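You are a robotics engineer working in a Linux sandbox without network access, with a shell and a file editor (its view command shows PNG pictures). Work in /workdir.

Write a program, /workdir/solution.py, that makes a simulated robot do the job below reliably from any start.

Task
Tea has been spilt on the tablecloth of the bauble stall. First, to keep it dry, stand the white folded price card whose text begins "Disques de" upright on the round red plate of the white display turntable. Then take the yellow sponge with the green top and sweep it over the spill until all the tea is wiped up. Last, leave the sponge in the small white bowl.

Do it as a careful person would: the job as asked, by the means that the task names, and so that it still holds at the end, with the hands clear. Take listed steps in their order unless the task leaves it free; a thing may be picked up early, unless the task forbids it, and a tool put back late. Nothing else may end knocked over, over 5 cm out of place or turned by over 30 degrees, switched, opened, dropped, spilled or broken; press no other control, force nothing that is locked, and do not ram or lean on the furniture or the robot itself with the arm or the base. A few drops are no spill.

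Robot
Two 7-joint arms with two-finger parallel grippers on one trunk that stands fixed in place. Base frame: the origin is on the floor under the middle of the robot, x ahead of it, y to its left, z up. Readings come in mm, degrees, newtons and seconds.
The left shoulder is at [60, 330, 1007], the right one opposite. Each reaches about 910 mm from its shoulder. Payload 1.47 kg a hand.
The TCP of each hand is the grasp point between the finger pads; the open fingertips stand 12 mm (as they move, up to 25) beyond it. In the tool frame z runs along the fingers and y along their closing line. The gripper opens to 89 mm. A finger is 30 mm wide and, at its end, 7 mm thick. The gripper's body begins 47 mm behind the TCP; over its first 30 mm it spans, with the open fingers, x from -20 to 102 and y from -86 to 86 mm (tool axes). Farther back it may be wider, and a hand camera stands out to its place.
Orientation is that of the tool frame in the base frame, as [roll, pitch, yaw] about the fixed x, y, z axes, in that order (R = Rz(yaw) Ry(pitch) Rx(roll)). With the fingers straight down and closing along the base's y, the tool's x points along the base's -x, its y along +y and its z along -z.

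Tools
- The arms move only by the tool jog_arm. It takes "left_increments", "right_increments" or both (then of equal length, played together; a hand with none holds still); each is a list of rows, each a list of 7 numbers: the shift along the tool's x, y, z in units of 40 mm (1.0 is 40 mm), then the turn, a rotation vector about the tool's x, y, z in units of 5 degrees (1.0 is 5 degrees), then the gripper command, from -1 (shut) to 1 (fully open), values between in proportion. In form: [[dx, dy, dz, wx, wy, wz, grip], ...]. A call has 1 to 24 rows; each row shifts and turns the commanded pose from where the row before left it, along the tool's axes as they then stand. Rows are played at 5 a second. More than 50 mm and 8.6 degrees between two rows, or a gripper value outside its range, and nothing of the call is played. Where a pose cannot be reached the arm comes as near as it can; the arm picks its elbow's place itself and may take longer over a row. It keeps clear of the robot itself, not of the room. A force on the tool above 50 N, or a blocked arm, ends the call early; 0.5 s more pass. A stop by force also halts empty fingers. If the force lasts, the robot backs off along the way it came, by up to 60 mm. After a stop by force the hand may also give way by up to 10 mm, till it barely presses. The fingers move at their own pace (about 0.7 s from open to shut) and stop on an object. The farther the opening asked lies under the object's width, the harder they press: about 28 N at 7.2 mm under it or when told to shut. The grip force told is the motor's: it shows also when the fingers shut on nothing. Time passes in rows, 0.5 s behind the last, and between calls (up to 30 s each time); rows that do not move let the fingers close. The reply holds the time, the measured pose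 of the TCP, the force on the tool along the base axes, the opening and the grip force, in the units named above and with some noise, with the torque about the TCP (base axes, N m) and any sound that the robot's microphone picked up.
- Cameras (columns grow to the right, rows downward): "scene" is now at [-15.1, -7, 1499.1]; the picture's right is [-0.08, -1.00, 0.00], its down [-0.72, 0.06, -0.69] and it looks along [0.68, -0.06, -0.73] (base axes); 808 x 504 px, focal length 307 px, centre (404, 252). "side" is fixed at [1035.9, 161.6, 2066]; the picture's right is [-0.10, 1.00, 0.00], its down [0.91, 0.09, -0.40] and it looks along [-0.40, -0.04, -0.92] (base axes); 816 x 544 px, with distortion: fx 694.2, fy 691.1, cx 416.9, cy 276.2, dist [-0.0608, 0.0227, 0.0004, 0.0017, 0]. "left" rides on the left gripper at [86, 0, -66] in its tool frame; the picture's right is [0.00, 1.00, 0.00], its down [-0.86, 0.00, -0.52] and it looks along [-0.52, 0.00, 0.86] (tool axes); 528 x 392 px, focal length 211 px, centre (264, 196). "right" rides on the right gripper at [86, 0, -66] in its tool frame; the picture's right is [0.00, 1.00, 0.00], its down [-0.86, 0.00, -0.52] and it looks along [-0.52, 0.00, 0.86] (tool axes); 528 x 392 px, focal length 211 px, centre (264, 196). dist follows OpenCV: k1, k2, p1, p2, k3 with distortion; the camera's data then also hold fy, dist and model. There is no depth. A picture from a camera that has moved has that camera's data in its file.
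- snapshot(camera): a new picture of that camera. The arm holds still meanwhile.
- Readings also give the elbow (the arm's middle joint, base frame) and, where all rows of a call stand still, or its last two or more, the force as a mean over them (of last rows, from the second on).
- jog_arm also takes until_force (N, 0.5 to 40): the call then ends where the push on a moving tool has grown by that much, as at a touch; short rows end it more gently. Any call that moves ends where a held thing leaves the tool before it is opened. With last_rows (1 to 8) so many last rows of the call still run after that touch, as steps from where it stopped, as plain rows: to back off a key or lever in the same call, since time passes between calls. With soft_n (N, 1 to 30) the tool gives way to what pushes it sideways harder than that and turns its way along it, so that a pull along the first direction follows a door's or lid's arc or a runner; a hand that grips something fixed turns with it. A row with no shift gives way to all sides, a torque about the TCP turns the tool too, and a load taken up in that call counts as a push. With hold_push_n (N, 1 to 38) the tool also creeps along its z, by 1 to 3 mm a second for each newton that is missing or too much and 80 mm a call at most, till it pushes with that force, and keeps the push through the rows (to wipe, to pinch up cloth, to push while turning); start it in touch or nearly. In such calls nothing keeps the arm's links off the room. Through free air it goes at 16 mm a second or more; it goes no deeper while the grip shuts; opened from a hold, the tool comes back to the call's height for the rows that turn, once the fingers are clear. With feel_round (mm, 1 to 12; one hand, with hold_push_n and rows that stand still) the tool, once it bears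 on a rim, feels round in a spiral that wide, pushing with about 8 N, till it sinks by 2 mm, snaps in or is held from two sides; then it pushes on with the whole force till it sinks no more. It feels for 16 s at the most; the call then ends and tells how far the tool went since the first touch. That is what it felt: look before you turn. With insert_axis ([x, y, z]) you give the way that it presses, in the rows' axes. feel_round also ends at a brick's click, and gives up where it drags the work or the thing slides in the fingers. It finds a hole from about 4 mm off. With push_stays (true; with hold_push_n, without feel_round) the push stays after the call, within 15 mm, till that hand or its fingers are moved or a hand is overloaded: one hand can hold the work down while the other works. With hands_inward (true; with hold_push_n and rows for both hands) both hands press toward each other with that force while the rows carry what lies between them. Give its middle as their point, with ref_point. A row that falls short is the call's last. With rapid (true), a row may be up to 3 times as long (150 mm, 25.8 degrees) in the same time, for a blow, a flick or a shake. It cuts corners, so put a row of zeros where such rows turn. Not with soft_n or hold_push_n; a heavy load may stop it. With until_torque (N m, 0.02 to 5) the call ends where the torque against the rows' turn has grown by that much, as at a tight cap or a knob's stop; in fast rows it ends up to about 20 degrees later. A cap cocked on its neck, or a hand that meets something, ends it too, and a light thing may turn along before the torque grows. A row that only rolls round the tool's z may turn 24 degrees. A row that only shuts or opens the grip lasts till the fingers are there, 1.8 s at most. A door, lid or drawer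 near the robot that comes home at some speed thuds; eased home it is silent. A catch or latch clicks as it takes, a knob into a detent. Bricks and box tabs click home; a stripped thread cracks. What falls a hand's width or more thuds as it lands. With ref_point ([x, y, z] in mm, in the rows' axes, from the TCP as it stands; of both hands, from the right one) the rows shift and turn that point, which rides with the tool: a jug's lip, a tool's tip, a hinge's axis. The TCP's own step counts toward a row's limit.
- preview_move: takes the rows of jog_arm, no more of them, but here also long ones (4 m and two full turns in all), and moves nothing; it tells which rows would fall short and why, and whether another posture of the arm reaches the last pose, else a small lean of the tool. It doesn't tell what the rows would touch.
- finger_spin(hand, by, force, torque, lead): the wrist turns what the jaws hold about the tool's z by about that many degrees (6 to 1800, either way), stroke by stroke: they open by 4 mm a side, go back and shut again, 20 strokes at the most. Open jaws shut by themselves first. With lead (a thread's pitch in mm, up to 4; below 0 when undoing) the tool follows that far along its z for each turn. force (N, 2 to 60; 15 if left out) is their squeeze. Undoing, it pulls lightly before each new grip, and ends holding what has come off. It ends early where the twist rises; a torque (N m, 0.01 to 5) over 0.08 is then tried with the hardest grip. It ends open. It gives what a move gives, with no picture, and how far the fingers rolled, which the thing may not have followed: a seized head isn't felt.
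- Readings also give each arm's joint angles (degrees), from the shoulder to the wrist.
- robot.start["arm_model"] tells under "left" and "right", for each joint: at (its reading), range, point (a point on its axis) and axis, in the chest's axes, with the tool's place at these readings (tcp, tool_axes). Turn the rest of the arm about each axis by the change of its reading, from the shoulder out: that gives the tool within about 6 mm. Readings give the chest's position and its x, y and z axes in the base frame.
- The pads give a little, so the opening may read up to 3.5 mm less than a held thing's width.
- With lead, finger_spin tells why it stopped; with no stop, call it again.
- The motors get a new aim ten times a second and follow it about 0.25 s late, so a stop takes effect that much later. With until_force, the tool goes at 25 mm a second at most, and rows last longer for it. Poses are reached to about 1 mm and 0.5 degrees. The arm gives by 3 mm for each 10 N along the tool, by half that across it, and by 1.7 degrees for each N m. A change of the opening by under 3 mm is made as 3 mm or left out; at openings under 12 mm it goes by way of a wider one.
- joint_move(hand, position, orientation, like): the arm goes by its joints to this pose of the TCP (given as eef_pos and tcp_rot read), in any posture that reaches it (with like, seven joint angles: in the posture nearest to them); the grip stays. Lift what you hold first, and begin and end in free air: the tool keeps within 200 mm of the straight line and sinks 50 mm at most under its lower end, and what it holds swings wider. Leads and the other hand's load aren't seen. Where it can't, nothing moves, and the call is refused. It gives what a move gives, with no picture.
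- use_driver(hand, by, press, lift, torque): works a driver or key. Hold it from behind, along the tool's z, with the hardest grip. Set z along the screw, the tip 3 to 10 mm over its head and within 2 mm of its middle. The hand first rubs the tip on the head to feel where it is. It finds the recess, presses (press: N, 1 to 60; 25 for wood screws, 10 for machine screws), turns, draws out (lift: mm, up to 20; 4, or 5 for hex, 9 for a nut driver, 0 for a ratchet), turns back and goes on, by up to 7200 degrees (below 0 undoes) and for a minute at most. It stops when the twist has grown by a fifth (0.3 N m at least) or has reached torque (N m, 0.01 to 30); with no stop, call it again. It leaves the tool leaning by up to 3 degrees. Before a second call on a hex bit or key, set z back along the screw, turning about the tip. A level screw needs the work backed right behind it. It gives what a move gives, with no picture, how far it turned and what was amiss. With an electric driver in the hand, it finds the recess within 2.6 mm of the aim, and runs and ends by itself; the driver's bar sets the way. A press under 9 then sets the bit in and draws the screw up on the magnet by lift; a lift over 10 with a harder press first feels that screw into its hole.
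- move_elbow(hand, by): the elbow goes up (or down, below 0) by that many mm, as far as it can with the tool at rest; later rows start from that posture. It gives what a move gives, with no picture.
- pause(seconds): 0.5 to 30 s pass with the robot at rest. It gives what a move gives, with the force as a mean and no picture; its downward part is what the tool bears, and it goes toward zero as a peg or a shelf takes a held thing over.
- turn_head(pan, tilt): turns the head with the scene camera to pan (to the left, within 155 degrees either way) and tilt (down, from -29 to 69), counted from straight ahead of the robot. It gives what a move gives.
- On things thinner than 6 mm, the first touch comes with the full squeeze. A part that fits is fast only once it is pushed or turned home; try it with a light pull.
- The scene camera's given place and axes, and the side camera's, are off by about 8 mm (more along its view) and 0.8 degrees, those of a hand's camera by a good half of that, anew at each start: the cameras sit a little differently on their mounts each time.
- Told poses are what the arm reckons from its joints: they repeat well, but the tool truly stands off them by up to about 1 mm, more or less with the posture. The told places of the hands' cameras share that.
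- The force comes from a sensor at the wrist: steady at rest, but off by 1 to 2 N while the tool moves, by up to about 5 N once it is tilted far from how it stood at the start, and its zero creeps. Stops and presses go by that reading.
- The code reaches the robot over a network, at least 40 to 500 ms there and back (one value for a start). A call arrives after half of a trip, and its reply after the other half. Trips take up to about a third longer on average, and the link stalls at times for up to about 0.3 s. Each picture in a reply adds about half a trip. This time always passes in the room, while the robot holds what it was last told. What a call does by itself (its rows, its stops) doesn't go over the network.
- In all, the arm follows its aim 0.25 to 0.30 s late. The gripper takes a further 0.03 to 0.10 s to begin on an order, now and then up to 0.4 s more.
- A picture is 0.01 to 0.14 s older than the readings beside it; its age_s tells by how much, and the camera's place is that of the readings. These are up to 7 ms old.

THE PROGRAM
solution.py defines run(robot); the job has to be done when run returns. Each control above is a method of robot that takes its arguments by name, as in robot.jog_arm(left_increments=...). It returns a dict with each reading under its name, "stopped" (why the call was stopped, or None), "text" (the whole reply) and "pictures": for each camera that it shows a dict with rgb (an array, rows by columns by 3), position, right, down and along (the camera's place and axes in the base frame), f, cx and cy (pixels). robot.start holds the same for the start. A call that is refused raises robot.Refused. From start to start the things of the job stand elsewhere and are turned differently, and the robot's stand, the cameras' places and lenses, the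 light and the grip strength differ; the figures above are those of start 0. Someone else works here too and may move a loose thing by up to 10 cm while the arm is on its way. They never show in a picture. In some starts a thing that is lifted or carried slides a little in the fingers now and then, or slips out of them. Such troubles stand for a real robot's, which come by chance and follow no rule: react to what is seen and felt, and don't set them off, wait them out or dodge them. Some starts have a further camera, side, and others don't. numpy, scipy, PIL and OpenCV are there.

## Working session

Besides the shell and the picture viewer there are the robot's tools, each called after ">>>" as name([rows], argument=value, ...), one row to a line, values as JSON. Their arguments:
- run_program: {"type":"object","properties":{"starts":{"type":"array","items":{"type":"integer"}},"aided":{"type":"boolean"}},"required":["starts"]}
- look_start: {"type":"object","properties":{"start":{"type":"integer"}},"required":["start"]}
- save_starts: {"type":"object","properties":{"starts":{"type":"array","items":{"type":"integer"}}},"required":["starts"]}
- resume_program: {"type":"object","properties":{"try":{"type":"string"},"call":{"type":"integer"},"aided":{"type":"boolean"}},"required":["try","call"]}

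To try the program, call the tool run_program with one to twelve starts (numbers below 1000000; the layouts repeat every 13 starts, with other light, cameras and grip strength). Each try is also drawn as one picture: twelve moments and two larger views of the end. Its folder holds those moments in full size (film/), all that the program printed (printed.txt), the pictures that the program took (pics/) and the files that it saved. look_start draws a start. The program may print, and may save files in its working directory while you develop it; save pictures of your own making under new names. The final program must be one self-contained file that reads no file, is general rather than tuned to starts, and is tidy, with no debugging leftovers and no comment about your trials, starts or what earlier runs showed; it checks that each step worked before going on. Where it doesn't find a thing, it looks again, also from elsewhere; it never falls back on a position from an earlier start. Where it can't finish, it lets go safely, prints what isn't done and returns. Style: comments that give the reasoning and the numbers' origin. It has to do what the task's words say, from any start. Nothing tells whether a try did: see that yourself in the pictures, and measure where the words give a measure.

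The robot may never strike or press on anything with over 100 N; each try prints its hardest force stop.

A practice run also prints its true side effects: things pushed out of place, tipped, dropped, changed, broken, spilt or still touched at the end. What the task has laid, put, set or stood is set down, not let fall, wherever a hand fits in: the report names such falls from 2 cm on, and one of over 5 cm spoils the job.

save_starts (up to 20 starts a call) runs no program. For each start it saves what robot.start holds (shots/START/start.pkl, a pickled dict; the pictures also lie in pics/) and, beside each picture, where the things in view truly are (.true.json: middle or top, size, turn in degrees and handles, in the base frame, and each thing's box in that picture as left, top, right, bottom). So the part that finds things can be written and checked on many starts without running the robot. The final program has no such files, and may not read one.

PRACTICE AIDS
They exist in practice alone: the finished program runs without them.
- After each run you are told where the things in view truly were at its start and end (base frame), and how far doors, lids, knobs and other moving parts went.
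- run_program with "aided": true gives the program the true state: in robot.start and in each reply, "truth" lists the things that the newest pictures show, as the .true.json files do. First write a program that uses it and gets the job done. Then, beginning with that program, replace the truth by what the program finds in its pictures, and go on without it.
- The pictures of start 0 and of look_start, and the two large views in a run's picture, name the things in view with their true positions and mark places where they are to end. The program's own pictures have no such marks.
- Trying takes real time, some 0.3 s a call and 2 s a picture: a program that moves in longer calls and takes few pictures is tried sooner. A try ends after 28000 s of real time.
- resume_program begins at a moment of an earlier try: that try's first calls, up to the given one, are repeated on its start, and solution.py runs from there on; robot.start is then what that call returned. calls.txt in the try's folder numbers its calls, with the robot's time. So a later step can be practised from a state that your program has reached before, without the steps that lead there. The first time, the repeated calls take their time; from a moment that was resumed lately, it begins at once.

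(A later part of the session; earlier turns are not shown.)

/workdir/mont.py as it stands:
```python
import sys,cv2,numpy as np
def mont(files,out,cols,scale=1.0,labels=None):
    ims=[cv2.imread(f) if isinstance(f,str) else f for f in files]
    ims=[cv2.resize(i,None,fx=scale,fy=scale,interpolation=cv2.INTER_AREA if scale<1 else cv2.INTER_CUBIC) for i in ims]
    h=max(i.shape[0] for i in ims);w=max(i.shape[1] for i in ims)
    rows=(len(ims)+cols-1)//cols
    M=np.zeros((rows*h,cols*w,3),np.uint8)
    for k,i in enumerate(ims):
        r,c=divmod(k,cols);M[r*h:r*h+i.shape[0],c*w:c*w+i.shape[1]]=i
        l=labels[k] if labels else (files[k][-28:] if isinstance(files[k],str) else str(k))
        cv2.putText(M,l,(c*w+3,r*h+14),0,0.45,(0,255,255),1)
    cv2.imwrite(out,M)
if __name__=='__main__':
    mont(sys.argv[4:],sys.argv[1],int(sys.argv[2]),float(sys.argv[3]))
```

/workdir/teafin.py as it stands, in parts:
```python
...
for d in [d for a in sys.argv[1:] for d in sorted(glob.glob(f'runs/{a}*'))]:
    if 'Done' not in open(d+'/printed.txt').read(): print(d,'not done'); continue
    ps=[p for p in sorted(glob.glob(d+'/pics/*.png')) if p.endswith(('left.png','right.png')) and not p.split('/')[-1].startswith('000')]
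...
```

>>> run_program(starts=[300,301,302,303,304,305,306,307,308,309,310,311])

```text
start 300: the program ran to its end; ended at 291 s after 143 calls; force stops 0; side effects: none; picture: runs/052_start300/film.png
truly, at the start (base frame, mm): christmas disc price card middle [516.0, -231.0, 787.0], turned -59.0 degrees; turntable top [638.0, 385.0, 796.0], turned 72.0 degrees; sponge middle [710.0, 200.0, 766.0]; weighing bowl middle [560.0, 200.0, 774.0], turned -90.0 degrees; bauble middle [741.0, -47.0, 814.0], turned -27.0 degrees; acrylic disc middle [644.0, -287.0, 751.0], turned -52.0 degrees; acrylic disc middle [567.0, -353.0, 751.0], turned -60.0 degrees; bauble cap middle [757.0, -15.0, 823.0], turned -27.0 degrees; turntable plate middle [638.0, 385.0, 792.0], turned to 0.0 degrees (shut 0.0, open 360.0); bauble middle [753.0, -223.0, 790.0], turned -33.0 degrees; bauble middle [770.0, -153.0, 787.0], turned -32.0 degrees; display turntable middle [638.0, 385.0, 768.0], turned 72.0 degrees; bauble cap middle [773.0, -193.0, 797.0], turned -33.0 degrees; wooden peg middle [463.0, -413.0, 746.0], turned -90.0 degrees; bauble cap middle [788.0, -123.0, 794.0], turned -32.0 degrees; bauble middle [754.0, -303.0, 789.0], turned -36.0 degrees
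truly, at the end (base frame, mm): christmas disc price card middle [635.0, 384.0, 833.0], turned -81.0 degrees; turntable top [638.0, 385.0, 796.0], turned 72.0 degrees; sponge middle [573.0, 197.0, 800.0]; weighing bowl middle [560.0, 200.0, 774.0], turned -90.0 degrees; eighteen euro price card middle [535.0, -548.0, 753.0], turned -86.0 degrees; wooden peg middle [463.0, -413.0, 746.0], turned -90.0 degrees; bauble cap middle [643.0, -580.0, 830.0], turned -56.0 degrees; bauble middle [629.0, -572.0, 797.0], turned -56.0 degrees; acrylic disc middle [600.0, -456.0, 751.0], turned -70.0 degrees; bauble cap middle [642.0, -695.0, 831.0], turned -64.0 degrees; speckled card stand middle [639.0, -560.0, 761.0], turned -89.0 degrees; bauble middle [630.0, -689.0, 797.0], turned -64.0 degrees; turntable plate middle [638.0, 385.0, 792.0], turned to 0.2 degrees (shut 0.0, open 360.0); acrylic disc middle [567.0, -353.0, 751.0], turned -60.0 degrees; display turntable middle [638.0, 385.0, 768.0], turned 72.0 degrees; dotted card stand middle [636.0, -682.0, 761.0], turned -95.0 degrees
truly, parts that move: turntable plate turns from 0 (shut) to 360 (open) degrees: 0 at the start, 0 to 0.2 on the way, 0.2 at the end; turntable switch slides from 0 (shut) to 14 (open) mm: 0 at the start, 0 to 0 on the way, 0 at the end
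Done.

start 301: the program ran to its end; ended at 322 s after 158 calls; force stops 0; side effects: none; picture: runs/052_start301/film.png
truly, at the start (base frame, mm): christmas disc price card middle [461.0, -222.0, 787.0], turned -93.0 degrees; turntable top [514.0, 434.0, 796.0], turned -45.0 degrees; sponge middle [468.0, 103.0, 766.0]; weighing bowl middle [608.0, 152.0, 774.0], turned -112.0 degrees; bauble middle [691.0, -97.0, 814.0], turned -27.0 degrees; turntable switch middle [452.0, 381.0, 767.0], slid to 0.0 (shut 0.0, open 14.0); bauble cap middle [707.0, -65.0, 823.0], turned -27.0 degrees; turntable plate middle [514.0, 434.0, 792.0], turned to 0.0 degrees (shut 0.0, open 360.0); display turntable middle [514.0, 434.0, 768.0], turned -45.0 degrees; bauble middle [699.0, 20.0, 786.0], turned -25.0 degrees; bauble middle [720.0, -203.0, 787.0], turned -32.0 degrees; bauble cap middle [738.0, -173.0, 794.0], turned -32.0 degrees; bauble cap middle [714.0, 51.0, 795.0], turned -25.0 degrees; bauble cap middle [723.0, -243.0, 797.0], turned -33.0 degrees; bauble middle [703.0, -273.0, 790.0], turned -33.0 degrees; acrylic disc middle [594.0, -337.0, 751.0], turned -52.0 degrees
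truly, at the end (base frame, mm): christmas disc price card middle [515.0, 434.0, 833.0], turned -80.0 degrees; turntable top [514.0, 434.0, 796.0], turned -45.0 degrees; sponge middle [618.0, 160.0, 800.0]; weighing bowl middle [608.0, 152.0, 774.0], turned -112.0 degrees; turntable plate middle [514.0, 434.0, 792.0], turned to 0.2 degrees (shut 0.0, open 360.0); bauble cap middle [593.0, -630.0, 830.0], turned -56.0 degrees; wooden peg middle [413.0, -463.0, 746.0], turned -90.0 degrees; eighteen euro price card middle [485.0, -598.0, 753.0], turned -86.0 degrees; display turntable middle [514.0, 434.0, 768.0], turned -45.0 degrees; bauble middle [579.0, -622.0, 797.0], turned -56.0 degrees; turntable switch middle [452.0, 381.0, 767.0], slid to 0.0 (shut 0.0, open 14.0); acrylic disc middle [550.0, -506.0, 751.0], turned -70.0 degrees; acrylic disc middle [517.0, -403.0, 751.0], turned -60.0 degrees; speckled card stand middle [589.0, -610.0, 761.0], turned -89.0 degrees; bauble cap middle [699.0, -581.0, 831.0], turned -60.0 degrees; bauble middle [580.0, -739.0, 797.0], turned -64.0 degrees
truly, parts that move: turntable switch slides from 0 (shut) to 14 (open) mm: 0 at the start, 0 to 0 on the way, 0 at the end; turntable plate turns from 0 (shut) to 360 (open) degrees: 0 at the start, 0 to 0.2 on the way, 0.2 at the end; cash box key turns from 0 (shut) to 90 (open) degrees: 0 at the start, 0 to 0 on the way, 0 at the end
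Done.

start 302: the program ran to its end; ended at 345 s after 186 calls; force stops 0; side effects: none; picture: runs/052_start302/film.png
truly, at the start (base frame, mm): christmas disc price card middle [524.0, -343.0, 787.0], turned -47.0 degrees; turntable top [588.0, 273.0, 796.0], turned 117.0 degrees; sponge middle [615.0, -33.0, 766.0]; weighing bowl middle [655.0, 100.0, 774.0], turned -96.0 degrees; turntable plate middle [588.0, 273.0, 792.0], turned to 0.0 degrees (shut 0.0, open 360.0); display turntable middle [588.0, 273.0, 768.0], turned 117.0 degrees; bauble middle [741.0, -147.0, 814.0], turned -27.0 degrees; bauble cap middle [757.0, -115.0, 823.0], turned -27.0 degrees; acrylic disc middle [644.0, -387.0, 751.0], turned -52.0 degrees; acrylic disc middle [567.0, -453.0, 751.0], turned -60.0 degrees; turntable switch middle [664.0, 304.0, 767.0], slid to 0.0 (shut 0.0, open 14.0); bauble middle [770.0, -253.0, 787.0], turned -32.0 degrees; bauble middle [753.0, -323.0, 790.0], turned -33.0 degrees; bauble cap middle [773.0, -293.0, 797.0], turned -33.0 degrees; bauble cap middle [788.0, -223.0, 794.0], turned -32.0 degrees; bauble middle [749.0, -30.0, 786.0], turned -25.0 degrees
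truly, at the end (base frame, mm): christmas disc price card middle [588.0, 274.0, 833.0], turned -79.0 degrees; turntable top [588.0, 273.0, 796.0], turned 117.0 degrees; sponge middle [665.0, 108.0, 799.0]; weighing bowl middle [655.0, 100.0, 774.0], turned -96.0 degrees; wooden peg middle [463.0, -513.0, 746.0], turned -90.0 degrees; eighteen euro price card middle [535.0, -648.0, 753.0], turned -86.0 degrees; acrylic disc middle [567.0, -453.0, 751.0], turned -60.0 degrees; acrylic disc middle [600.0, -556.0, 751.0], turned -70.0 degrees; bauble middle [629.0, -672.0, 797.0], turned -56.0 degrees; speckled card stand middle [639.0, -660.0, 761.0], turned -89.0 degrees; acrylic disc middle [669.0, -491.0, 751.0], turned -62.0 degrees; acrylic disc middle [644.0, -387.0, 751.0], turned -52.0 degrees; turntable plate middle [588.0, 273.0, 792.0], turned to 0.1 degrees (shut 0.0, open 360.0); bauble cap middle [642.0, -795.0, 831.0], turned -64.0 degrees; display turntable middle [588.0, 273.0, 768.0], turned 117.0 degrees; bauble middle [630.0, -789.0, 797.0], turned -64.0 degrees
truly, parts that move: turntable plate turns from 0 (shut) to 360 (open) degrees: 0 at the start, 0 to 0.1 on the way, 0.1 at the end; turntable switch slides from 0 (shut) to 14 (open) mm: 0 at the start, 0 to 0 on the way, 0 at the end
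Looking again: stopped in row 7 (left hand): the held thing left the tool
Looking again: stopped in row 10 (left hand): the held thing left the tool
The card has come to stand in the tea, so its foot is wet.
Done.

start 303: the program ran to its end; ended at 295 s after 160 calls; force stops 0; side effects: none; picture: runs/052_start303/film.png
truly, at the start (base frame, mm): christmas disc price card middle [522.0, -217.0, 787.0], turned 3.0 degrees; turntable top [612.0, 540.0, 796.0], turned 4.0 degrees; sponge middle [585.0, 44.0, 766.0]; weighing bowl middle [614.0, 200.0, 774.0], turned 169.0 degrees; bauble middle [741.0, -47.0, 814.0], turned -27.0 degrees; acrylic disc middle [644.0, -287.0, 751.0], turned -52.0 degrees; acrylic disc middle [567.0, -353.0, 751.0], turned -60.0 degrees; bauble cap middle [757.0, -15.0, 823.0], turned -27.0 degrees; bauble middle [753.0, -223.0, 790.0], turned -33.0 degrees; bauble middle [770.0, -153.0, 787.0], turned -32.0 degrees; wooden peg middle [463.0, -413.0, 746.0], turned -90.0 degrees; bauble cap middle [773.0, -193.0, 797.0], turned -33.0 degrees; bauble cap middle [788.0, -123.0, 794.0], turned -32.0 degrees; bauble middle [749.0, 70.0, 786.0], turned -25.0 degrees; bauble middle [754.0, -303.0, 789.0], turned -36.0 degrees; bauble cap middle [776.0, -273.0, 795.0], turned -36.0 degrees
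truly, at the end (base frame, mm): christmas disc price card middle [611.0, 540.0, 833.0], turned -60.0 degrees; turntable top [612.0, 540.0, 796.0], turned 4.0 degrees; sponge middle [624.0, 208.0, 800.0]; weighing bowl middle [614.0, 200.0, 774.0], turned 169.0 degrees; eighteen euro price card middle [535.0, -548.0, 753.0], turned -86.0 degrees; bauble cap middle [643.0, -580.0, 830.0], turned -56.0 degrees; wooden peg middle [463.0, -413.0, 746.0], turned -90.0 degrees; turntable plate middle [612.0, 540.0, 792.0], turned to -0.0 degrees (shut 0.0, open 360.0); bauble middle [629.0, -572.0, 797.0], turned -56.0 degrees; display turntable middle [612.0, 540.0, 768.0], turned 4.0 degrees; turntable switch middle [611.0, 458.0, 767.0], slid to 0.0 (shut 0.0, open 14.0); acrylic disc middle [600.0, -456.0, 751.0], turned -70.0 degrees; bauble cap middle [642.0, -695.0, 831.0], turned -64.0 degrees; speckled card stand middle [639.0, -560.0, 761.0], turned -89.0 degrees; bauble middle [630.0, -689.0, 797.0], turned -64.0 degrees; acrylic disc middle [567.0, -353.0, 751.0], turned -60.0 degrees
truly, parts that move: turntable switch slides from 0 (shut) to 14 (open) mm: 0 at the start, 0 to 0 on the way, 0 at the end; turntable plate turns from 0 (shut) to 360 (open) degrees: 0 at the start, 0 to 0 on the way, -0 at the end; cash box key turns from 0 (shut) to 90 (open) degrees: 0 at the start, 0 to 0 on the way, 0 at the end; cash box lid turns from 0 (shut) to 105 (open) degrees: -0 at the start, -0 to -0 on the way, -0 at the end
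Not done: some tea is left.  The rest is done.

start 304: the program ran to its end; ended at 333 s after 168 calls; force stops 0; side effects: none; picture: runs/052_start304/film.png
truly, at the start (base frame, mm): christmas disc price card middle [617.0, -298.0, 787.0], turned -56.0 degrees; turntable top [561.0, 309.0, 796.0], turned 44.0 degrees; sponge middle [594.0, -43.0, 766.0]; weighing bowl middle [580.0, 106.0, 774.0], turned -8.0 degrees; acrylic disc middle [644.0, -387.0, 751.0], turned -52.0 degrees; bauble middle [753.0, -323.0, 790.0], turned -33.0 degrees; bauble cap middle [773.0, -293.0, 797.0], turned -33.0 degrees; acrylic disc middle [567.0, -453.0, 751.0], turned -60.0 degrees; bauble middle [741.0, -147.0, 814.0], turned -27.0 degrees; bauble middle [770.0, -253.0, 787.0], turned -32.0 degrees; turntable plate middle [561.0, 309.0, 792.0], turned to 0.0 degrees (shut 0.0, open 360.0); bauble middle [754.0, -403.0, 789.0], turned -36.0 degrees; bauble cap middle [776.0, -373.0, 795.0], turned -36.0 degrees; bauble cap middle [788.0, -223.0, 794.0], turned -32.0 degrees; bauble cap middle [757.0, -115.0, 823.0], turned -27.0 degrees; bauble cap middle [811.0, -384.0, 831.0], turned -41.0 degrees
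truly, at the end (base frame, mm): christmas disc price card middle [562.0, 308.0, 833.0], turned -40.0 degrees; turntable top [561.0, 309.0, 796.0], turned 44.0 degrees; sponge middle [590.0, 115.0, 800.0]; weighing bowl middle [580.0, 106.0, 774.0], turned -8.0 degrees; wooden peg middle [463.0, -513.0, 746.0], turned -90.0 degrees; eighteen euro price card middle [535.0, -648.0, 753.0], turned -86.0 degrees; acrylic disc middle [567.0, -453.0, 751.0], turned -60.0 degrees; acrylic disc middle [600.0, -556.0, 751.0], turned -70.0 degrees; bauble cap middle [643.0, -680.0, 830.0], turned -56.0 degrees; bauble middle [629.0, -672.0, 797.0], turned -56.0 degrees; turntable plate middle [561.0, 309.0, 792.0], turned to 0.1 degrees (shut 0.0, open 360.0); display turntable middle [561.0, 309.0, 768.0], turned 44.0 degrees; speckled card stand middle [639.0, -660.0, 761.0], turned -89.0 degrees; acrylic disc middle [669.0, -491.0, 751.0], turned -62.0 degrees; acrylic disc middle [644.0, -387.0, 751.0], turned -52.0 degrees; bauble cap middle [642.0, -795.0, 831.0], turned -64.0 degrees
truly, parts that move: turntable plate turns from 0 (shut) to 360 (open) degrees: 0 at the start, -0.1 to 0.1 on the way, 0.1 at the end; turntable switch slides from 0 (shut) to 14 (open) mm: 0 at the start, 0 to 0 on the way, 0 at the end
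Done.

start 305: the program ran to its end; ended at 278 s after 145 calls; force stops 0; side effects: none; picture: runs/052_start305/film.png
truly, at the start (base frame, mm): christmas disc price card middle [464.0, -216.0, 787.0], turned 70.0 degrees; turntable top [567.0, 522.0, 796.0], turned -43.0 degrees; sponge middle [506.0, 37.0, 766.0]; weighing bowl middle [516.0, 170.0, 774.0], turned -91.0 degrees; turntable switch middle [506.0, 467.0, 767.0], slid to 0.0 (shut 0.0, open 14.0); turntable plate middle [567.0, 522.0, 792.0], turned to 0.0 degrees (shut 0.0, open 360.0); display turntable middle [567.0, 522.0, 768.0], turned -43.0 degrees; bauble middle [691.0, -47.0, 814.0], turned -27.0 degrees; bauble cap middle [714.0, 101.0, 795.0], turned -25.0 degrees; bauble cap middle [707.0, -15.0, 823.0], turned -27.0 degrees; bauble middle [699.0, 70.0, 786.0], turned -25.0 degrees; acrylic disc middle [594.0, -287.0, 751.0], turned -52.0 degrees; bauble middle [720.0, -153.0, 787.0], turned -32.0 degrees; bauble cap middle [738.0, -123.0, 794.0], turned -32.0 degrees; acrylic disc middle [517.0, -353.0, 751.0], turned -60.0 degrees; bauble cap middle [723.0, -193.0, 797.0], turned -33.0 degrees
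truly, at the end (base frame, mm): christmas disc price card middle [567.0, 521.0, 833.0], turned 100.0 degrees; turntable top [567.0, 522.0, 796.0], turned -43.0 degrees; sponge middle [524.0, 179.0, 799.0]; weighing bowl middle [516.0, 170.0, 774.0], turned -91.0 degrees; bauble cap middle [593.0, -580.0, 830.0], turned -56.0 degrees; turntable plate middle [567.0, 522.0, 792.0], turned to 0.2 degrees (shut 0.0, open 360.0); turntable switch middle [506.0, 467.0, 767.0], slid to 0.0 (shut 0.0, open 14.0); eighteen euro price card middle [485.0, -548.0, 753.0], turned -86.0 degrees; bauble middle [579.0, -572.0, 797.0], turned -56.0 degrees; display turntable middle [567.0, 522.0, 768.0], turned -43.0 degrees; wooden peg middle [413.0, -413.0, 746.0], turned -90.0 degrees; bauble cap middle [592.0, -695.0, 831.0], turned -64.0 degrees; acrylic disc middle [550.0, -456.0, 751.0], turned -70.0 degrees; speckled card stand middle [589.0, -560.0, 761.0], turned -89.0 degrees; bauble middle [580.0, -689.0, 797.0], turned -64.0 degrees; acrylic disc middle [517.0, -353.0, 751.0], turned -60.0 degrees
truly, parts that move: turntable switch slides from 0 (shut) to 14 (open) mm: 0 at the start, 0 to 0 on the way, 0 at the end; turntable plate turns from 0 (shut) to 360 (open) degrees: 0 at the start, 0 to 0.2 on the way, 0.2 at the end; cash box key turns from 0 (shut) to 90 (open) degrees: 0 at the start, 0 to 0 on the way, 0 at the end
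Done.

start 306: the program ran to its end; ended at 378 s after 178 calls; force stops 0; side effects: none; picture: runs/052_start306/film.png
truly, at the start (base frame, mm): christmas disc price card middle [554.0, -313.0, 787.0], turned 74.0 degrees; turntable top [632.0, 407.0, 796.0], turned -145.0 degrees; sponge middle [621.0, -41.0, 766.0]; weighing bowl middle [555.0, 166.0, 774.0], turned -93.0 degrees; turntable plate middle [632.0, 407.0, 792.0], turned to 0.0 degrees (shut 0.0, open 360.0); display turntable middle [632.0, 407.0, 768.0], turned -145.0 degrees; turntable switch middle [591.0, 478.0, 767.0], slid to 0.0 (shut 0.0, open 14.0); bauble middle [741.0, -147.0, 814.0], turned -27.0 degrees; acrylic disc middle [567.0, -453.0, 751.0], turned -60.0 degrees; acrylic disc middle [644.0, -387.0, 751.0], turned -52.0 degrees; bauble cap middle [757.0, -115.0, 823.0], turned -27.0 degrees; bauble cap middle [764.0, 1.0, 795.0], turned -25.0 degrees; wooden peg middle [463.0, -513.0, 746.0], turned -90.0 degrees; bauble middle [753.0, -323.0, 790.0], turned -33.0 degrees; bauble middle [749.0, -30.0, 786.0], turned -25.0 degrees; bauble middle [770.0, -253.0, 787.0], turned -32.0 degrees
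truly, at the end (base frame, mm): christmas disc price card middle [631.0, 407.0, 833.0], turned -79.0 degrees; turntable top [632.0, 407.0, 796.0], turned -145.0 degrees; sponge middle [564.0, 176.0, 800.0]; weighing bowl middle [555.0, 166.0, 774.0], turned -93.0 degrees; wooden peg middle [463.0, -513.0, 746.0], turned -90.0 degrees; turntable switch middle [591.0, 478.0, 767.0], slid to 0.0 (shut 0.0, open 14.0); eighteen euro price card middle [535.0, -648.0, 753.0], turned -86.0 degrees; acrylic disc middle [567.0, -453.0, 751.0], turned -60.0 degrees; acrylic disc middle [600.0, -556.0, 751.0], turned -70.0 degrees; bauble cap middle [643.0, -680.0, 830.0], turned -56.0 degrees; turntable plate middle [632.0, 407.0, 792.0], turned to 0.0 degrees (shut 0.0, open 360.0); bauble middle [629.0, -672.0, 797.0], turned -56.0 degrees; display turntable middle [632.0, 407.0, 768.0], turned -145.0 degrees; speckled card stand middle [639.0, -660.0, 761.0], turned -89.0 degrees; acrylic disc middle [669.0, -491.0, 751.0], turned -62.0 degrees; acrylic disc middle [644.0, -387.0, 751.0], turned -52.0 degrees
truly, parts that move: turntable plate turns from 0 (shut) to 360 (open) degrees: 0 at the start, 0 to 0 on the way, 0 at the end; turntable switch slides from 0 (shut) to 14 (open) mm: 0 at the start, 0 to 0 on the way, 0 at the end; cash box key turns from 0 (shut) to 90 (open) degrees: 0 at the start, 0 to 0 on the way, 0 at the end; cash box lid turns from 0 (shut) to 105 (open) degrees: -0 at the start, -0 to -0 on the way, -0 at the end
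Looking again: stopped in row 13 (left hand): the held thing left the tool
The card has come to stand in the tea, so its foot is wet.
Done.

start 307: the program ran to its end; ended at 312 s after 158 calls; force stops 0; side effects: none; picture: runs/052_start307/film.png
truly, at the start (base frame, mm): christmas disc price card middle [558.0, -283.0, 787.0], turned 97.0 degrees; turntable top [633.0, 445.0, 796.0], turned -21.0 degrees; sponge middle [704.0, 25.0, 766.0]; weighing bowl middle [610.0, 150.0, 774.0], turned -90.0 degrees; turntable switch middle [598.0, 371.0, 767.0], slid to 0.0 (shut 0.0, open 14.0); bauble middle [791.0, -97.0, 814.0], turned -27.0 degrees; turntable plate middle [633.0, 445.0, 792.0], turned to 0.0 degrees (shut 0.0, open 360.0); acrylic disc middle [617.0, -403.0, 751.0], turned -60.0 degrees; acrylic disc middle [694.0, -337.0, 751.0], turned -52.0 degrees; bauble cap middle [807.0, -65.0, 823.0], turned -27.0 degrees; display turntable middle [633.0, 445.0, 768.0], turned -21.0 degrees; wooden peg middle [513.0, -463.0, 746.0], turned -90.0 degrees
truly, at the end (base frame, mm): christmas disc price card middle [635.0, 445.0, 833.0], turned 120.0 degrees; turntable top [633.0, 445.0, 796.0], turned -21.0 degrees; sponge middle [620.0, 158.0, 800.0]; weighing bowl middle [610.0, 150.0, 774.0], turned -90.0 degrees; wooden peg middle [513.0, -463.0, 746.0], turned -90.0 degrees; eighteen euro price card middle [585.0, -598.0, 753.0], turned -86.0 degrees; turntable plate middle [633.0, 445.0, 792.0], turned to -0.4 degrees (shut 0.0, open 360.0); display turntable middle [633.0, 445.0, 768.0], turned -21.0 degrees; turntable switch middle [598.0, 371.0, 767.0], slid to 0.0 (shut 0.0, open 14.0); bauble cap middle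 [693.0, -630.0, 830.0], turned -56.0 degrees; bauble middle [679.0, -622.0, 797.0], turned -56.0 degrees; acrylic disc middle [650.0, -506.0, 751.0], turned -70.0 degrees; acrylic disc middle [617.0, -403.0, 751.0], turned -60.0 degrees; speckled card stand middle [689.0, -610.0, 761.0], turned -89.0 degrees; bauble middle [680.0, -739.0, 797.0], turned -64.0 degrees; acrylic disc middle [719.0, -441.0, 751.0], turned -62.0 degrees
truly, parts that move: turntable switch slides from 0 (shut) to 14 (open) mm: 0 at the start, 0 to 0 on the way, 0 at the end; turntable plate turns from 0 (shut) to 360 (open) degrees: 0 at the start, -0.4 to 0 on the way, -0.4 at the end; cash box key turns from 0 (shut) to 90 (open) degrees: 0 at the start, 0 to 0 on the way, 0 at the end
Done.

start 308: the program ran to its end; ended at 462 s after 199 calls; force stops 0; side effects: none; picture: runs/052_start308/film.png
truly, at the start (base frame, mm): christmas disc price card middle [527.0, -251.0, 787.0], turned -81.0 degrees; turntable top [560.0, 397.0, 796.0], turned -85.0 degrees; sponge middle [618.0, -11.0, 766.0]; weighing bowl middle [720.0, 179.0, 774.0], turned -38.0 degrees; turntable plate middle [560.0, 397.0, 792.0], turned to 0.0 degrees (shut 0.0, open 360.0); turntable switch middle [478.0, 397.0, 767.0], slid to 0.0 (shut 0.0, open 14.0); display turntable middle [560.0, 397.0, 768.0], turned -85.0 degrees; acrylic disc middle [567.0, -403.0, 751.0], turned -60.0 degrees; acrylic disc middle [644.0, -337.0, 751.0], turned -52.0 degrees; bauble middle [741.0, -97.0, 814.0], turned -27.0 degrees; wooden peg middle [463.0, -463.0, 746.0], turned -90.0 degrees; bauble cap middle [764.0, 51.0, 795.0], turned -25.0 degrees; bauble cap middle [757.0, -65.0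, 823.0], turned -27.0 degrees; bauble middle [753.0, -273.0, 790.0], turned -33.0 degrees; bauble middle [749.0, 20.0, 786.0], turned -25.0 degrees
truly, at the end (base frame, mm): christmas disc price card middle [562.0, 396.0, 833.0], turned -80.0 degrees; turntable top [560.0, 397.0, 796.0], turned -85.0 degrees; sponge middle [733.0, 176.0, 800.0]; weighing bowl middle [720.0, 179.0, 774.0], turned -38.0 degrees; wooden peg middle [463.0, -463.0, 746.0], turned -90.0 degrees; turntable switch middle [478.0, 397.0, 767.0], slid to 0.0 (shut 0.0, open 14.0); turntable plate middle [560.0, 397.0, 792.0], turned to 0.7 degrees (shut 0.0, open 360.0); eighteen euro price card middle [535.0, -598.0, 753.0], turned -86.0 degrees; display turntable middle [560.0, 397.0, 768.0], turned -85.0 degrees; bauble middle [629.0, -622.0, 797.0], turned -56.0 degrees; acrylic disc middle [600.0, -506.0, 751.0], turned -70.0 degrees; acrylic disc middle [567.0, -403.0, 751.0], turned -60.0 degrees; speckled card stand middle [639.0, -610.0, 761.0], turned -89.0 degrees; bauble middle [630.0, -739.0, 797.0], turned -64.0 degrees; acrylic disc middle [669.0, -441.0, 751.0], turned -62.0 degrees; dotted card stand middle [636.0, -732.0, 761.0], turned -95.0 degrees
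truly, parts that move: turntable plate turns from 0 (shut) to 360 (open) degrees: 0 at the start, 0 to 0.7 on the way, 0.7 at the end; turntable switch slides from 0 (shut) to 14 (open) mm: 0 at the start, 0 to 0 on the way, 0 at the end
Looking again: stopped in row 5 (left hand): the held thing left the tool
Looking again: the card had tumbled
Done.

start 309: the program ran to its end; ended at 293 s after 149 calls; force stops 0; side effects: none; picture: runs/052_start309/film.png
truly, at the start (base frame, mm): christmas disc price card middle [565.0, -303.0, 787.0], turned -56.0 degrees; turntable top [576.0, 336.0, 796.0], turned -29.0 degrees; sponge middle [578.0, -7.0, 766.0]; weighing bowl middle [523.0, 154.0, 774.0], turned 77.0 degrees; turntable switch middle [531.0, 268.0, 767.0], slid to 0.0 (shut 0.0, open 14.0); turntable plate middle [576.0, 336.0, 792.0], turned to 0.0 degrees (shut 0.0, open 360.0); display turntable middle [576.0, 336.0, 768.0], turned -29.0 degrees; acrylic disc middle [567.0, -403.0, 751.0], turned -60.0 degrees; acrylic disc middle [644.0, -337.0, 751.0], turned -52.0 degrees; wooden peg middle [463.0, -463.0, 746.0], turned -90.0 degrees; bauble middle [741.0, -97.0, 814.0], turned -27.0 degrees; bauble middle [753.0, -273.0, 790.0], turned -33.0 degrees; bauble cap middle [757.0, -65.0, 823.0], turned -27.0 degrees; bauble cap middle [773.0, -243.0, 797.0], turned -33.0 degrees; bauble middle [770.0, -203.0, 787.0], turned -32.0 degrees
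truly, at the end (base frame, mm): christmas disc price card middle [577.0, 335.0, 833.0], turned -59.0 degrees; turntable top [576.0, 336.0, 796.0], turned -29.0 degrees; sponge middle [531.0, 164.0, 799.0]; weighing bowl middle [523.0, 154.0, 774.0], turned 77.0 degrees; wooden peg middle [463.0, -463.0, 746.0], turned -90.0 degrees; eighteen euro price card middle [535.0, -598.0, 753.0], turned -86.0 degrees; bauble cap middle [643.0, -630.0, 830.0], turned -56.0 degrees; bauble middle [629.0, -622.0, 797.0], turned -56.0 degrees; acrylic disc middle [600.0, -506.0, 751.0], turned -70.0 degrees; acrylic disc middle [567.0, -403.0, 751.0], turned -60.0 degrees; turntable plate middle [576.0, 336.0, 792.0], turned to 0.1 degrees (shut 0.0, open 360.0); speckled card stand middle [639.0, -610.0, 761.0], turned -89.0 degrees; display turntable middle [576.0, 336.0, 768.0], turned -29.0 degrees; bauble middle [630.0, -739.0, 797.0], turned -64.0 degrees; turntable switch middle [531.0, 268.0, 767.0], slid to 0.0 (shut 0.0, open 14.0); acrylic disc middle [669.0, -441.0, 751.0], turned -62.0 degrees
truly, parts that move: turntable switch slides from 0 (shut) to 14 (open) mm: 0 at the start, 0 to 0 on the way, 0 at the end; turntable plate turns from 0 (shut) to 360 (open) degrees: 0 at the start, 0 to 0.1 on the way, 0.1 at the end
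Done.

start 310: the program ran to its end; ended at 509 s after 232 calls; force stops 0; side effects: none; picture: runs/052_start310/film.png
truly, at the start (base frame, mm): christmas disc price card middle [558.0, -246.0, 787.0], turned 161.0 degrees; turntable top [619.0, 379.0, 796.0], turned 158.0 degrees; sponge middle [531.0, -2.0, 766.0]; weighing bowl middle [640.0, 167.0, 774.0], turned 57.0 degrees; bauble middle [741.0, -97.0, 814.0], turned -27.0 degrees; bauble cap middle [757.0, -65.0, 823.0], turned -27.0 degrees; acrylic disc middle [644.0, -337.0, 751.0], turned -52.0 degrees; acrylic disc middle [567.0, -403.0, 751.0], turned -60.0 degrees; bauble middle [770.0, -203.0, 787.0], turned -32.0 degrees; turntable plate middle [619.0, 379.0, 792.0], turned to 0.0 degrees (shut 0.0, open 360.0); bauble middle [753.0, -273.0, 790.0], turned -33.0 degrees; bauble middle [749.0, 20.0, 786.0], turned -25.0 degrees; bauble cap middle [773.0, -243.0, 797.0], turned -33.0 degrees; bauble cap middle [788.0, -173.0, 794.0], turned -32.0 degrees; display turntable middle [619.0, 379.0, 768.0], turned 158.0 degrees; bauble cap middle [764.0, 51.0, 795.0], turned -25.0 degrees
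truly, at the end (base frame, mm): christmas disc price card middle [619.0, 380.0, 833.0], turned 141.0 degrees; turntable top [619.0, 379.0, 796.0], turned 158.0 degrees; sponge middle [651.0, 176.0, 801.0]; weighing bowl middle [640.0, 167.0, 774.0], turned 58.0 degrees; wooden peg middle [463.0, -463.0, 746.0], turned -90.0 degrees; eighteen euro price card middle [535.0, -598.0, 753.0], turned -86.0 degrees; bauble middle [629.0, -622.0, 797.0], turned -56.0 degrees; acrylic disc middle [600.0, -506.0, 751.0], turned -70.0 degrees; acrylic disc middle [567.0, -403.0, 751.0], turned -60.0 degrees; turntable plate middle [619.0, 379.0, 792.0], turned to 0.4 degrees (shut 0.0, open 360.0); speckled card stand middle [639.0, -610.0, 761.0], turned -89.0 degrees; display turntable middle [619.0, 379.0, 768.0], turned 158.0 degrees; turntable switch middle [657.0, 452.0, 767.0], slid to 0.0 (shut 0.0, open 14.0); bauble middle [630.0, -739.0, 797.0], turned -64.0 degrees; acrylic disc middle [669.0, -441.0, 751.0], turned -62.0 degrees; dotted card stand middle [636.0, -732.0, 761.0], turned -95.0 degrees
truly, parts that move: turntable plate turns from 0 (shut) to 360 (open) degrees: 0 at the start, 0 to 0.4 on the way, 0.4 at the end; turntable switch slides from 0 (shut) to 14 (open) mm: 0 at the start, 0 to 0 on the way, 0 at the end; cash box key turns from 0 (shut) to 90 (open) degrees: 0 at the start, 0 to 0 on the way, 0 at the end
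Looking again: stopped in row 16 (left hand): the held thing left the tool
The card has come to stand in the tea, so its foot is wet.
Looking again: stopped in row 3 (left hand): the held thing left the tool
The card has come to stand in the tea, so its foot is wet.
Looking again: stopped in row 1 (left hand): the held thing left the tool
Looking again: stopped in row 11 (left hand): the held thing left the tool
Looking again: stopped in row 17 (left hand): the held thing left the tool
Done.

start 311: the program ran to its end; ended at 320 s after 159 calls; force stops 0; side effects: none; picture: runs/052_start311/film.png
truly, at the start (base frame, mm): christmas disc price card middle [511.0, -295.0, 787.0], turned 92.0 degrees; turntable top [565.0, 547.0, 796.0], turned -152.0 degrees; sponge middle [500.0, 33.0, 766.0]; weighing bowl middle [485.0, 305.0, 774.0], turned 176.0 degrees; bauble middle [691.0, -96.0, 814.0], turned -27.0 degrees; bauble cap middle [707.0, -65.0, 823.0], turned -27.0 degrees; bauble middle [720.0, -203.0, 787.0], turned -32.0 degrees; bauble cap middle [738.0, -173.0, 794.0], turned -32.0 degrees; acrylic disc middle [594.0, -337.0, 751.0], turned -52.0 degrees; bauble middle [699.0, 20.0, 786.0], turned -25.0 degrees; bauble cap middle [723.0, -243.0, 797.0], turned -33.0 degrees; bauble middle [703.0, -273.0, 790.0], turned -33.0 degrees; bauble cap middle [714.0, 51.0, 795.0], turned -25.0 degrees; acrylic disc middle [517.0, -403.0, 751.0], turned -60.0 degrees; turntable plate middle [565.0, 547.0, 792.0], turned to 0.0 degrees (shut 0.0, open 360.0); display turntable middle [565.0, 547.0, 768.0], turned -152.0 degrees
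truly, at the end (base frame, mm): christmas disc price card middle [565.0, 547.0, 833.0], turned 100.0 degrees; turntable top [565.0, 547.0, 796.0], turned -152.0 degrees; sponge middle [492.0, 316.0, 800.0]; weighing bowl middle [485.0, 305.0, 774.0], turned 176.0 degrees; turntable plate middle [565.0, 547.0, 792.0], turned to -0.2 degrees (shut 0.0, open 360.0); bauble cap middle [593.0, -629.0, 830.0], turned -56.0 degrees; wooden peg middle [413.0, -463.0, 746.0], turned -90.0 degrees; eighteen euro price card middle [485.0, -598.0, 753.0], turned -86.0 degrees; display turntable middle [565.0, 547.0, 768.0], turned -152.0 degrees; bauble middle [579.0, -622.0, 797.0], turned -56.0 degrees; turntable switch middle [533.0, 622.0, 767.0], slid to 0.0 (shut 0.0, open 14.0); acrylic disc middle [550.0, -506.0, 751.0], turned -70.0 degrees; acrylic disc middle [517.0, -403.0, 751.0], turned -60.0 degrees; speckled card stand middle [589.0, -610.0, 761.0], turned -89.0 degrees; bauble cap middle [592.0, -745.0, 831.0], turned -64.0 degrees; bauble cap middle [699.0, -581.0, 831.0], turned -60.0 degrees
truly, parts that move: turntable plate turns from 0 (shut) to 360 (open) degrees: 0 at the start, -0.2 to 0 on the way, -0.2 at the end; cash box key turns from 0 (shut) to 90 (open) degrees: 0 at the start, 0 to 0 on the way, 0 at the end; cash box lid turns from 0 (shut) to 105 (open) degrees: -0 at the start, -0 to -0 on the way, -0 at the end; turntable switch slides from 0 (shut) to 14 (open) mm: 0 at the start, 0 to 0 on the way, 0 at the end
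Looking again: stopped in row 21 (left hand): the held thing left the tool
Done.
```

```bash
cd /workdir && export OMP_NUM_THREADS=1 OPENBLAS_NUM_THREADS=1 && sed -i "s/if 'Done' not in open(d+'\/printed.txt').read()/if 'done' not in open(d+'\/printed.txt').read().lower()/" teafin.py && python3 teafin.py 052; ls runs/052_start303/pics/*.png | sed 's/.*\///' | tr '\n' ' '
```

```text
000_left.png 000_right.png 000_scene.png 000_side.png 009_right.png 011_right.png 014_right.png 016_right.png 019_right.png 025_left.png 028_left.png 030_left.png 033_left.png 035_left.png 037_left.png 040_left.png 046_right.png 048_right.png 051_right.png 054_right.png 061_left.png 067_right.png 070_right.png 077_left.png 086_left.png 092_left.png 098_left.png 104_right.png 132_right.png 165_right.png 169_right.png 182_left.png 184_left.png 187_left.png 189_left.png 
```

View /workdir/view/m1.png

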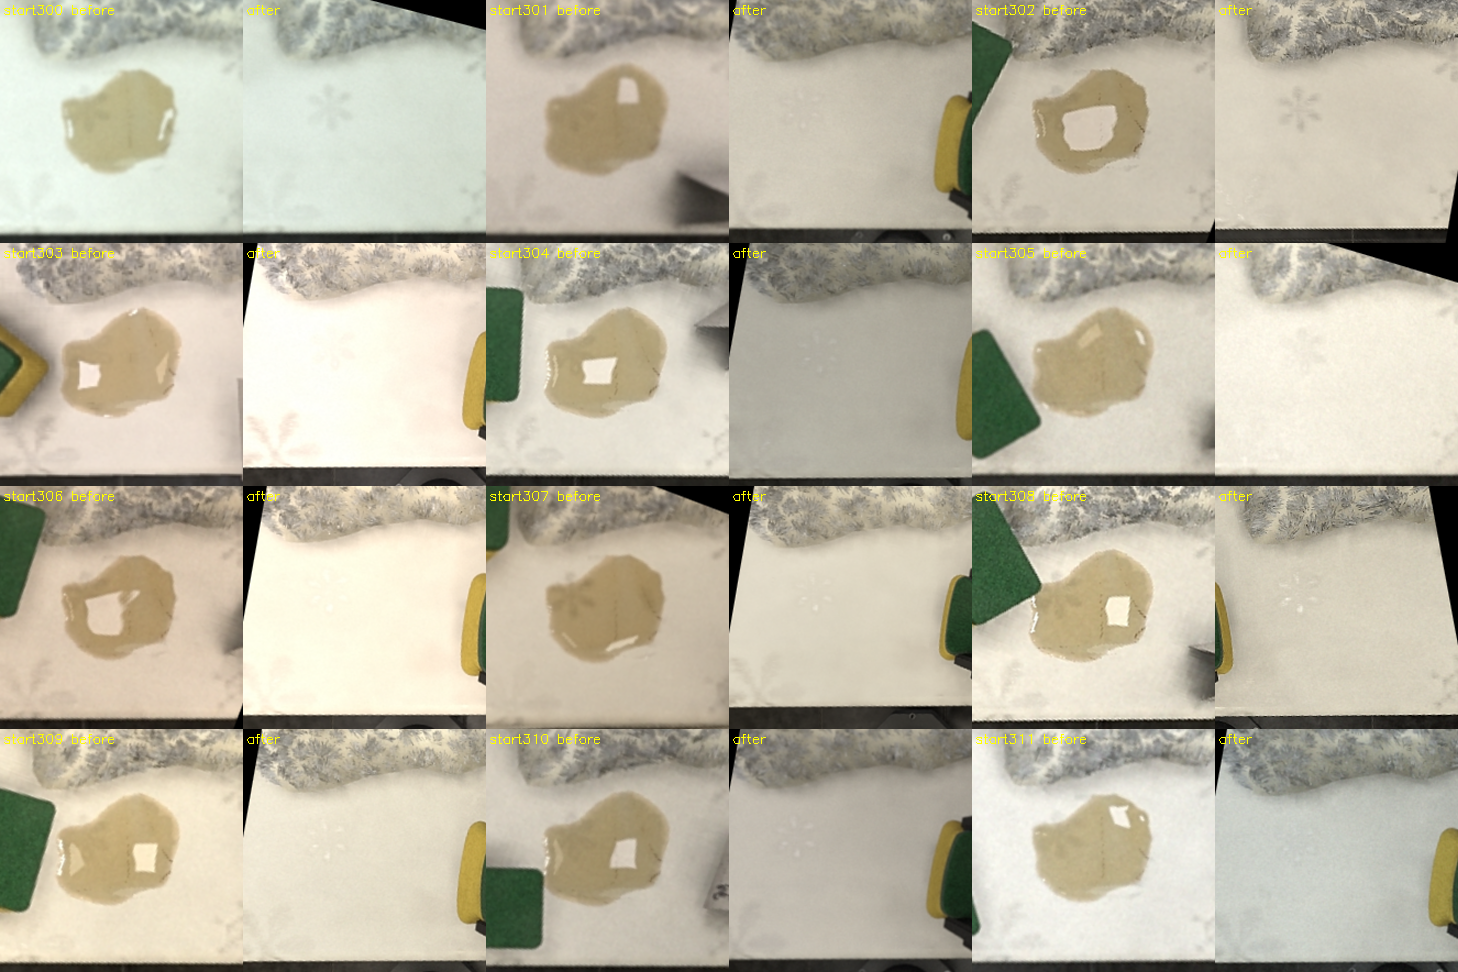

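```bash
cd /workdir; cat t33.py; echo ------; cat t35.py; echo ------; cat t34.py; echo -----; cat runs/052_start303/printed.txt | tail -30; ls runs/052_start303/pics | tail -30
```

```text
import sys,glob,json,cv2,numpy as np,core as S
from mont import mont
def load(p):
    j=json.load(open(p[:-4]+'.json')); j['rgb']=cv2.imread(p)[...,::-1].copy(); return j
d='runs/043_start203'
ps=[p for p in sorted(glob.glob(d+'/pics/*.png'))][4:]
class R: start={}
job=S.Job(R); V=[]
for p in ps[:14]:
    h=job.hands['left' if 'left' in p else 'right']; v=S.View(load(p),h.mounting.error,89,False); h.mounting.learn(v); V.append(v)
V=V[10:]; st=job.stall=S.Stall(V); tea=max((S.tea_in(v) for v in V),key=len); st.note_spill(tea); c=tea.mean(0)
ims=[]
for n in ('153','185'):
    j=load(f'{d}/pics/{n}_right.png'); v=S.View(j,job.hands['right'].mounting.error,47,True)
    dr=S.drops_in(v,st); print(n,len(dr),dr[:,:2].round().tolist()[:3])
    P=S.lattice(c[:2]-110,c[:2]+110,0.5)[::-1,::-1]
    im=np.uint8(v.at(j['rgb'].astype(np.float32),P))[...,::-1].copy()
    y=v.at(v.yellow,P); ims.append(im.copy())
    for q in dr: cv2.circle(im,(int((c[1]+110-q[1])*2),int((c[0]+110-q[0])*2)),1,(255,0,0),-1)
    ims+=[im,cv2.applyColorMap(np.uint8(np.clip(y*500+60,0,255)),cv2.COLORMAP_JET)]
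mont(ims,'view/m1.png',3,1.0,['']*6)
------
exec(open('t33.py').read().split('ims=[]')[0])
from scipy import ndimage
for n in ('153','185'):
    j=load(f'{d}/pics/{n}_right.png'); v=S.View(j,job.hands['right'].mounting.error,47,True)
    points,wet,cloth=S.wet_and_dry(v); away=st.distance(st.spill)
    near,bl=(st.at(c,points)>0.5 for c in((away<45)&(st.inland>5),(away<70)&(st.distance(~st.wares)>10)))
    ringed=ndimage.binary_erosion(ndimage.binary_fill_holes(ndimage.binary_closing(cloth|wet,S.disc(3))),S.disc(1))
    y=v.at(v.yellow,points); y-=np.median(y[near&cloth]); print('fleece',np.percentile(y[bl],[50,99]))
    i,k=np.unravel_index(S.apart(points,(689,-61)).argmin(),wet.shape); sl=np.s_[i-4:i+5,k-5:k+5]
    for nm,a in (('y',(y*100).round()),('wet',wet),('cloth',cloth),('ringed',ringed),('near',near),('wares',st.at(st.wares,points)>0.5)): print(nm); print(a[sl].astype(int)[::-1,::-1])
    sp=S.apart(points,(677,-143))<8; print('speck',y[sp].max())
    break
------
import sys,re,glob,json,pickle,cv2,numpy as np,core as S,core_old as O
def stall(V):
    st=S.Stall(V); tea=max((S.tea_in(v) for v in V),key=len); st.note_spill(tea); return st
def fle(v,st):
    points,wet,cloth=S.wet_and_dry(v); away=st.distance(st.spill)
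    near,bl=(st.at(c,points)>0.5 for c in((away<45)&(st.inland>5),(away<70)&(st.distance(~st.wares)>10)))
    y=v.at(v.yellow,points); y-=np.median(y[near&cloth]); return np.percentile(y[bl],[75,99]).round(2)
for d in sorted(glob.glob('runs/*')):
    if d[5:8]<'030': continue
    try: L=pickle.load(open(d+'/log.pkl','rb')); T=open(d+'/moves.txt').read()
    except Exception: continue
    ms=list(re.finditer(r'pic (\d+) .*\n.*\n>> tea left (\d+)',T))
    if not ms or len(L)<15: continue
    st=stall([S.View(e['pic'],e['mount'],89,False) for e in L[10:14]])
    o=[]
    for i in sorted({int(m[1]) for m in ms}):
        v=S.View(L[i]['pic'],L[i]['mount'],47,True); o.append(f"{len(O.drops_in(v,st))}>{len(S.drops_in(v,st))}")
    print(d[5:8]+'_'+d[14:],*o,*fle(v,st),end=' | ',flush=True)
-----
Not done: some tea is left.  The rest is done.
061_left.json
061_left.png
067_right.json
067_right.png
070_right.json
070_right.png
077_left.json
077_left.png
086_left.json
086_left.png
092_left.json
092_left.png
098_left.json
098_left.png
104_right.json
104_right.png
132_right.json
132_right.png
165_right.json
165_right.png
169_right.json
169_right.png
182_left.json
182_left.png
184_left.json
184_left.png
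187_left.json
187_left.png
189_left.json
189_left.png
```

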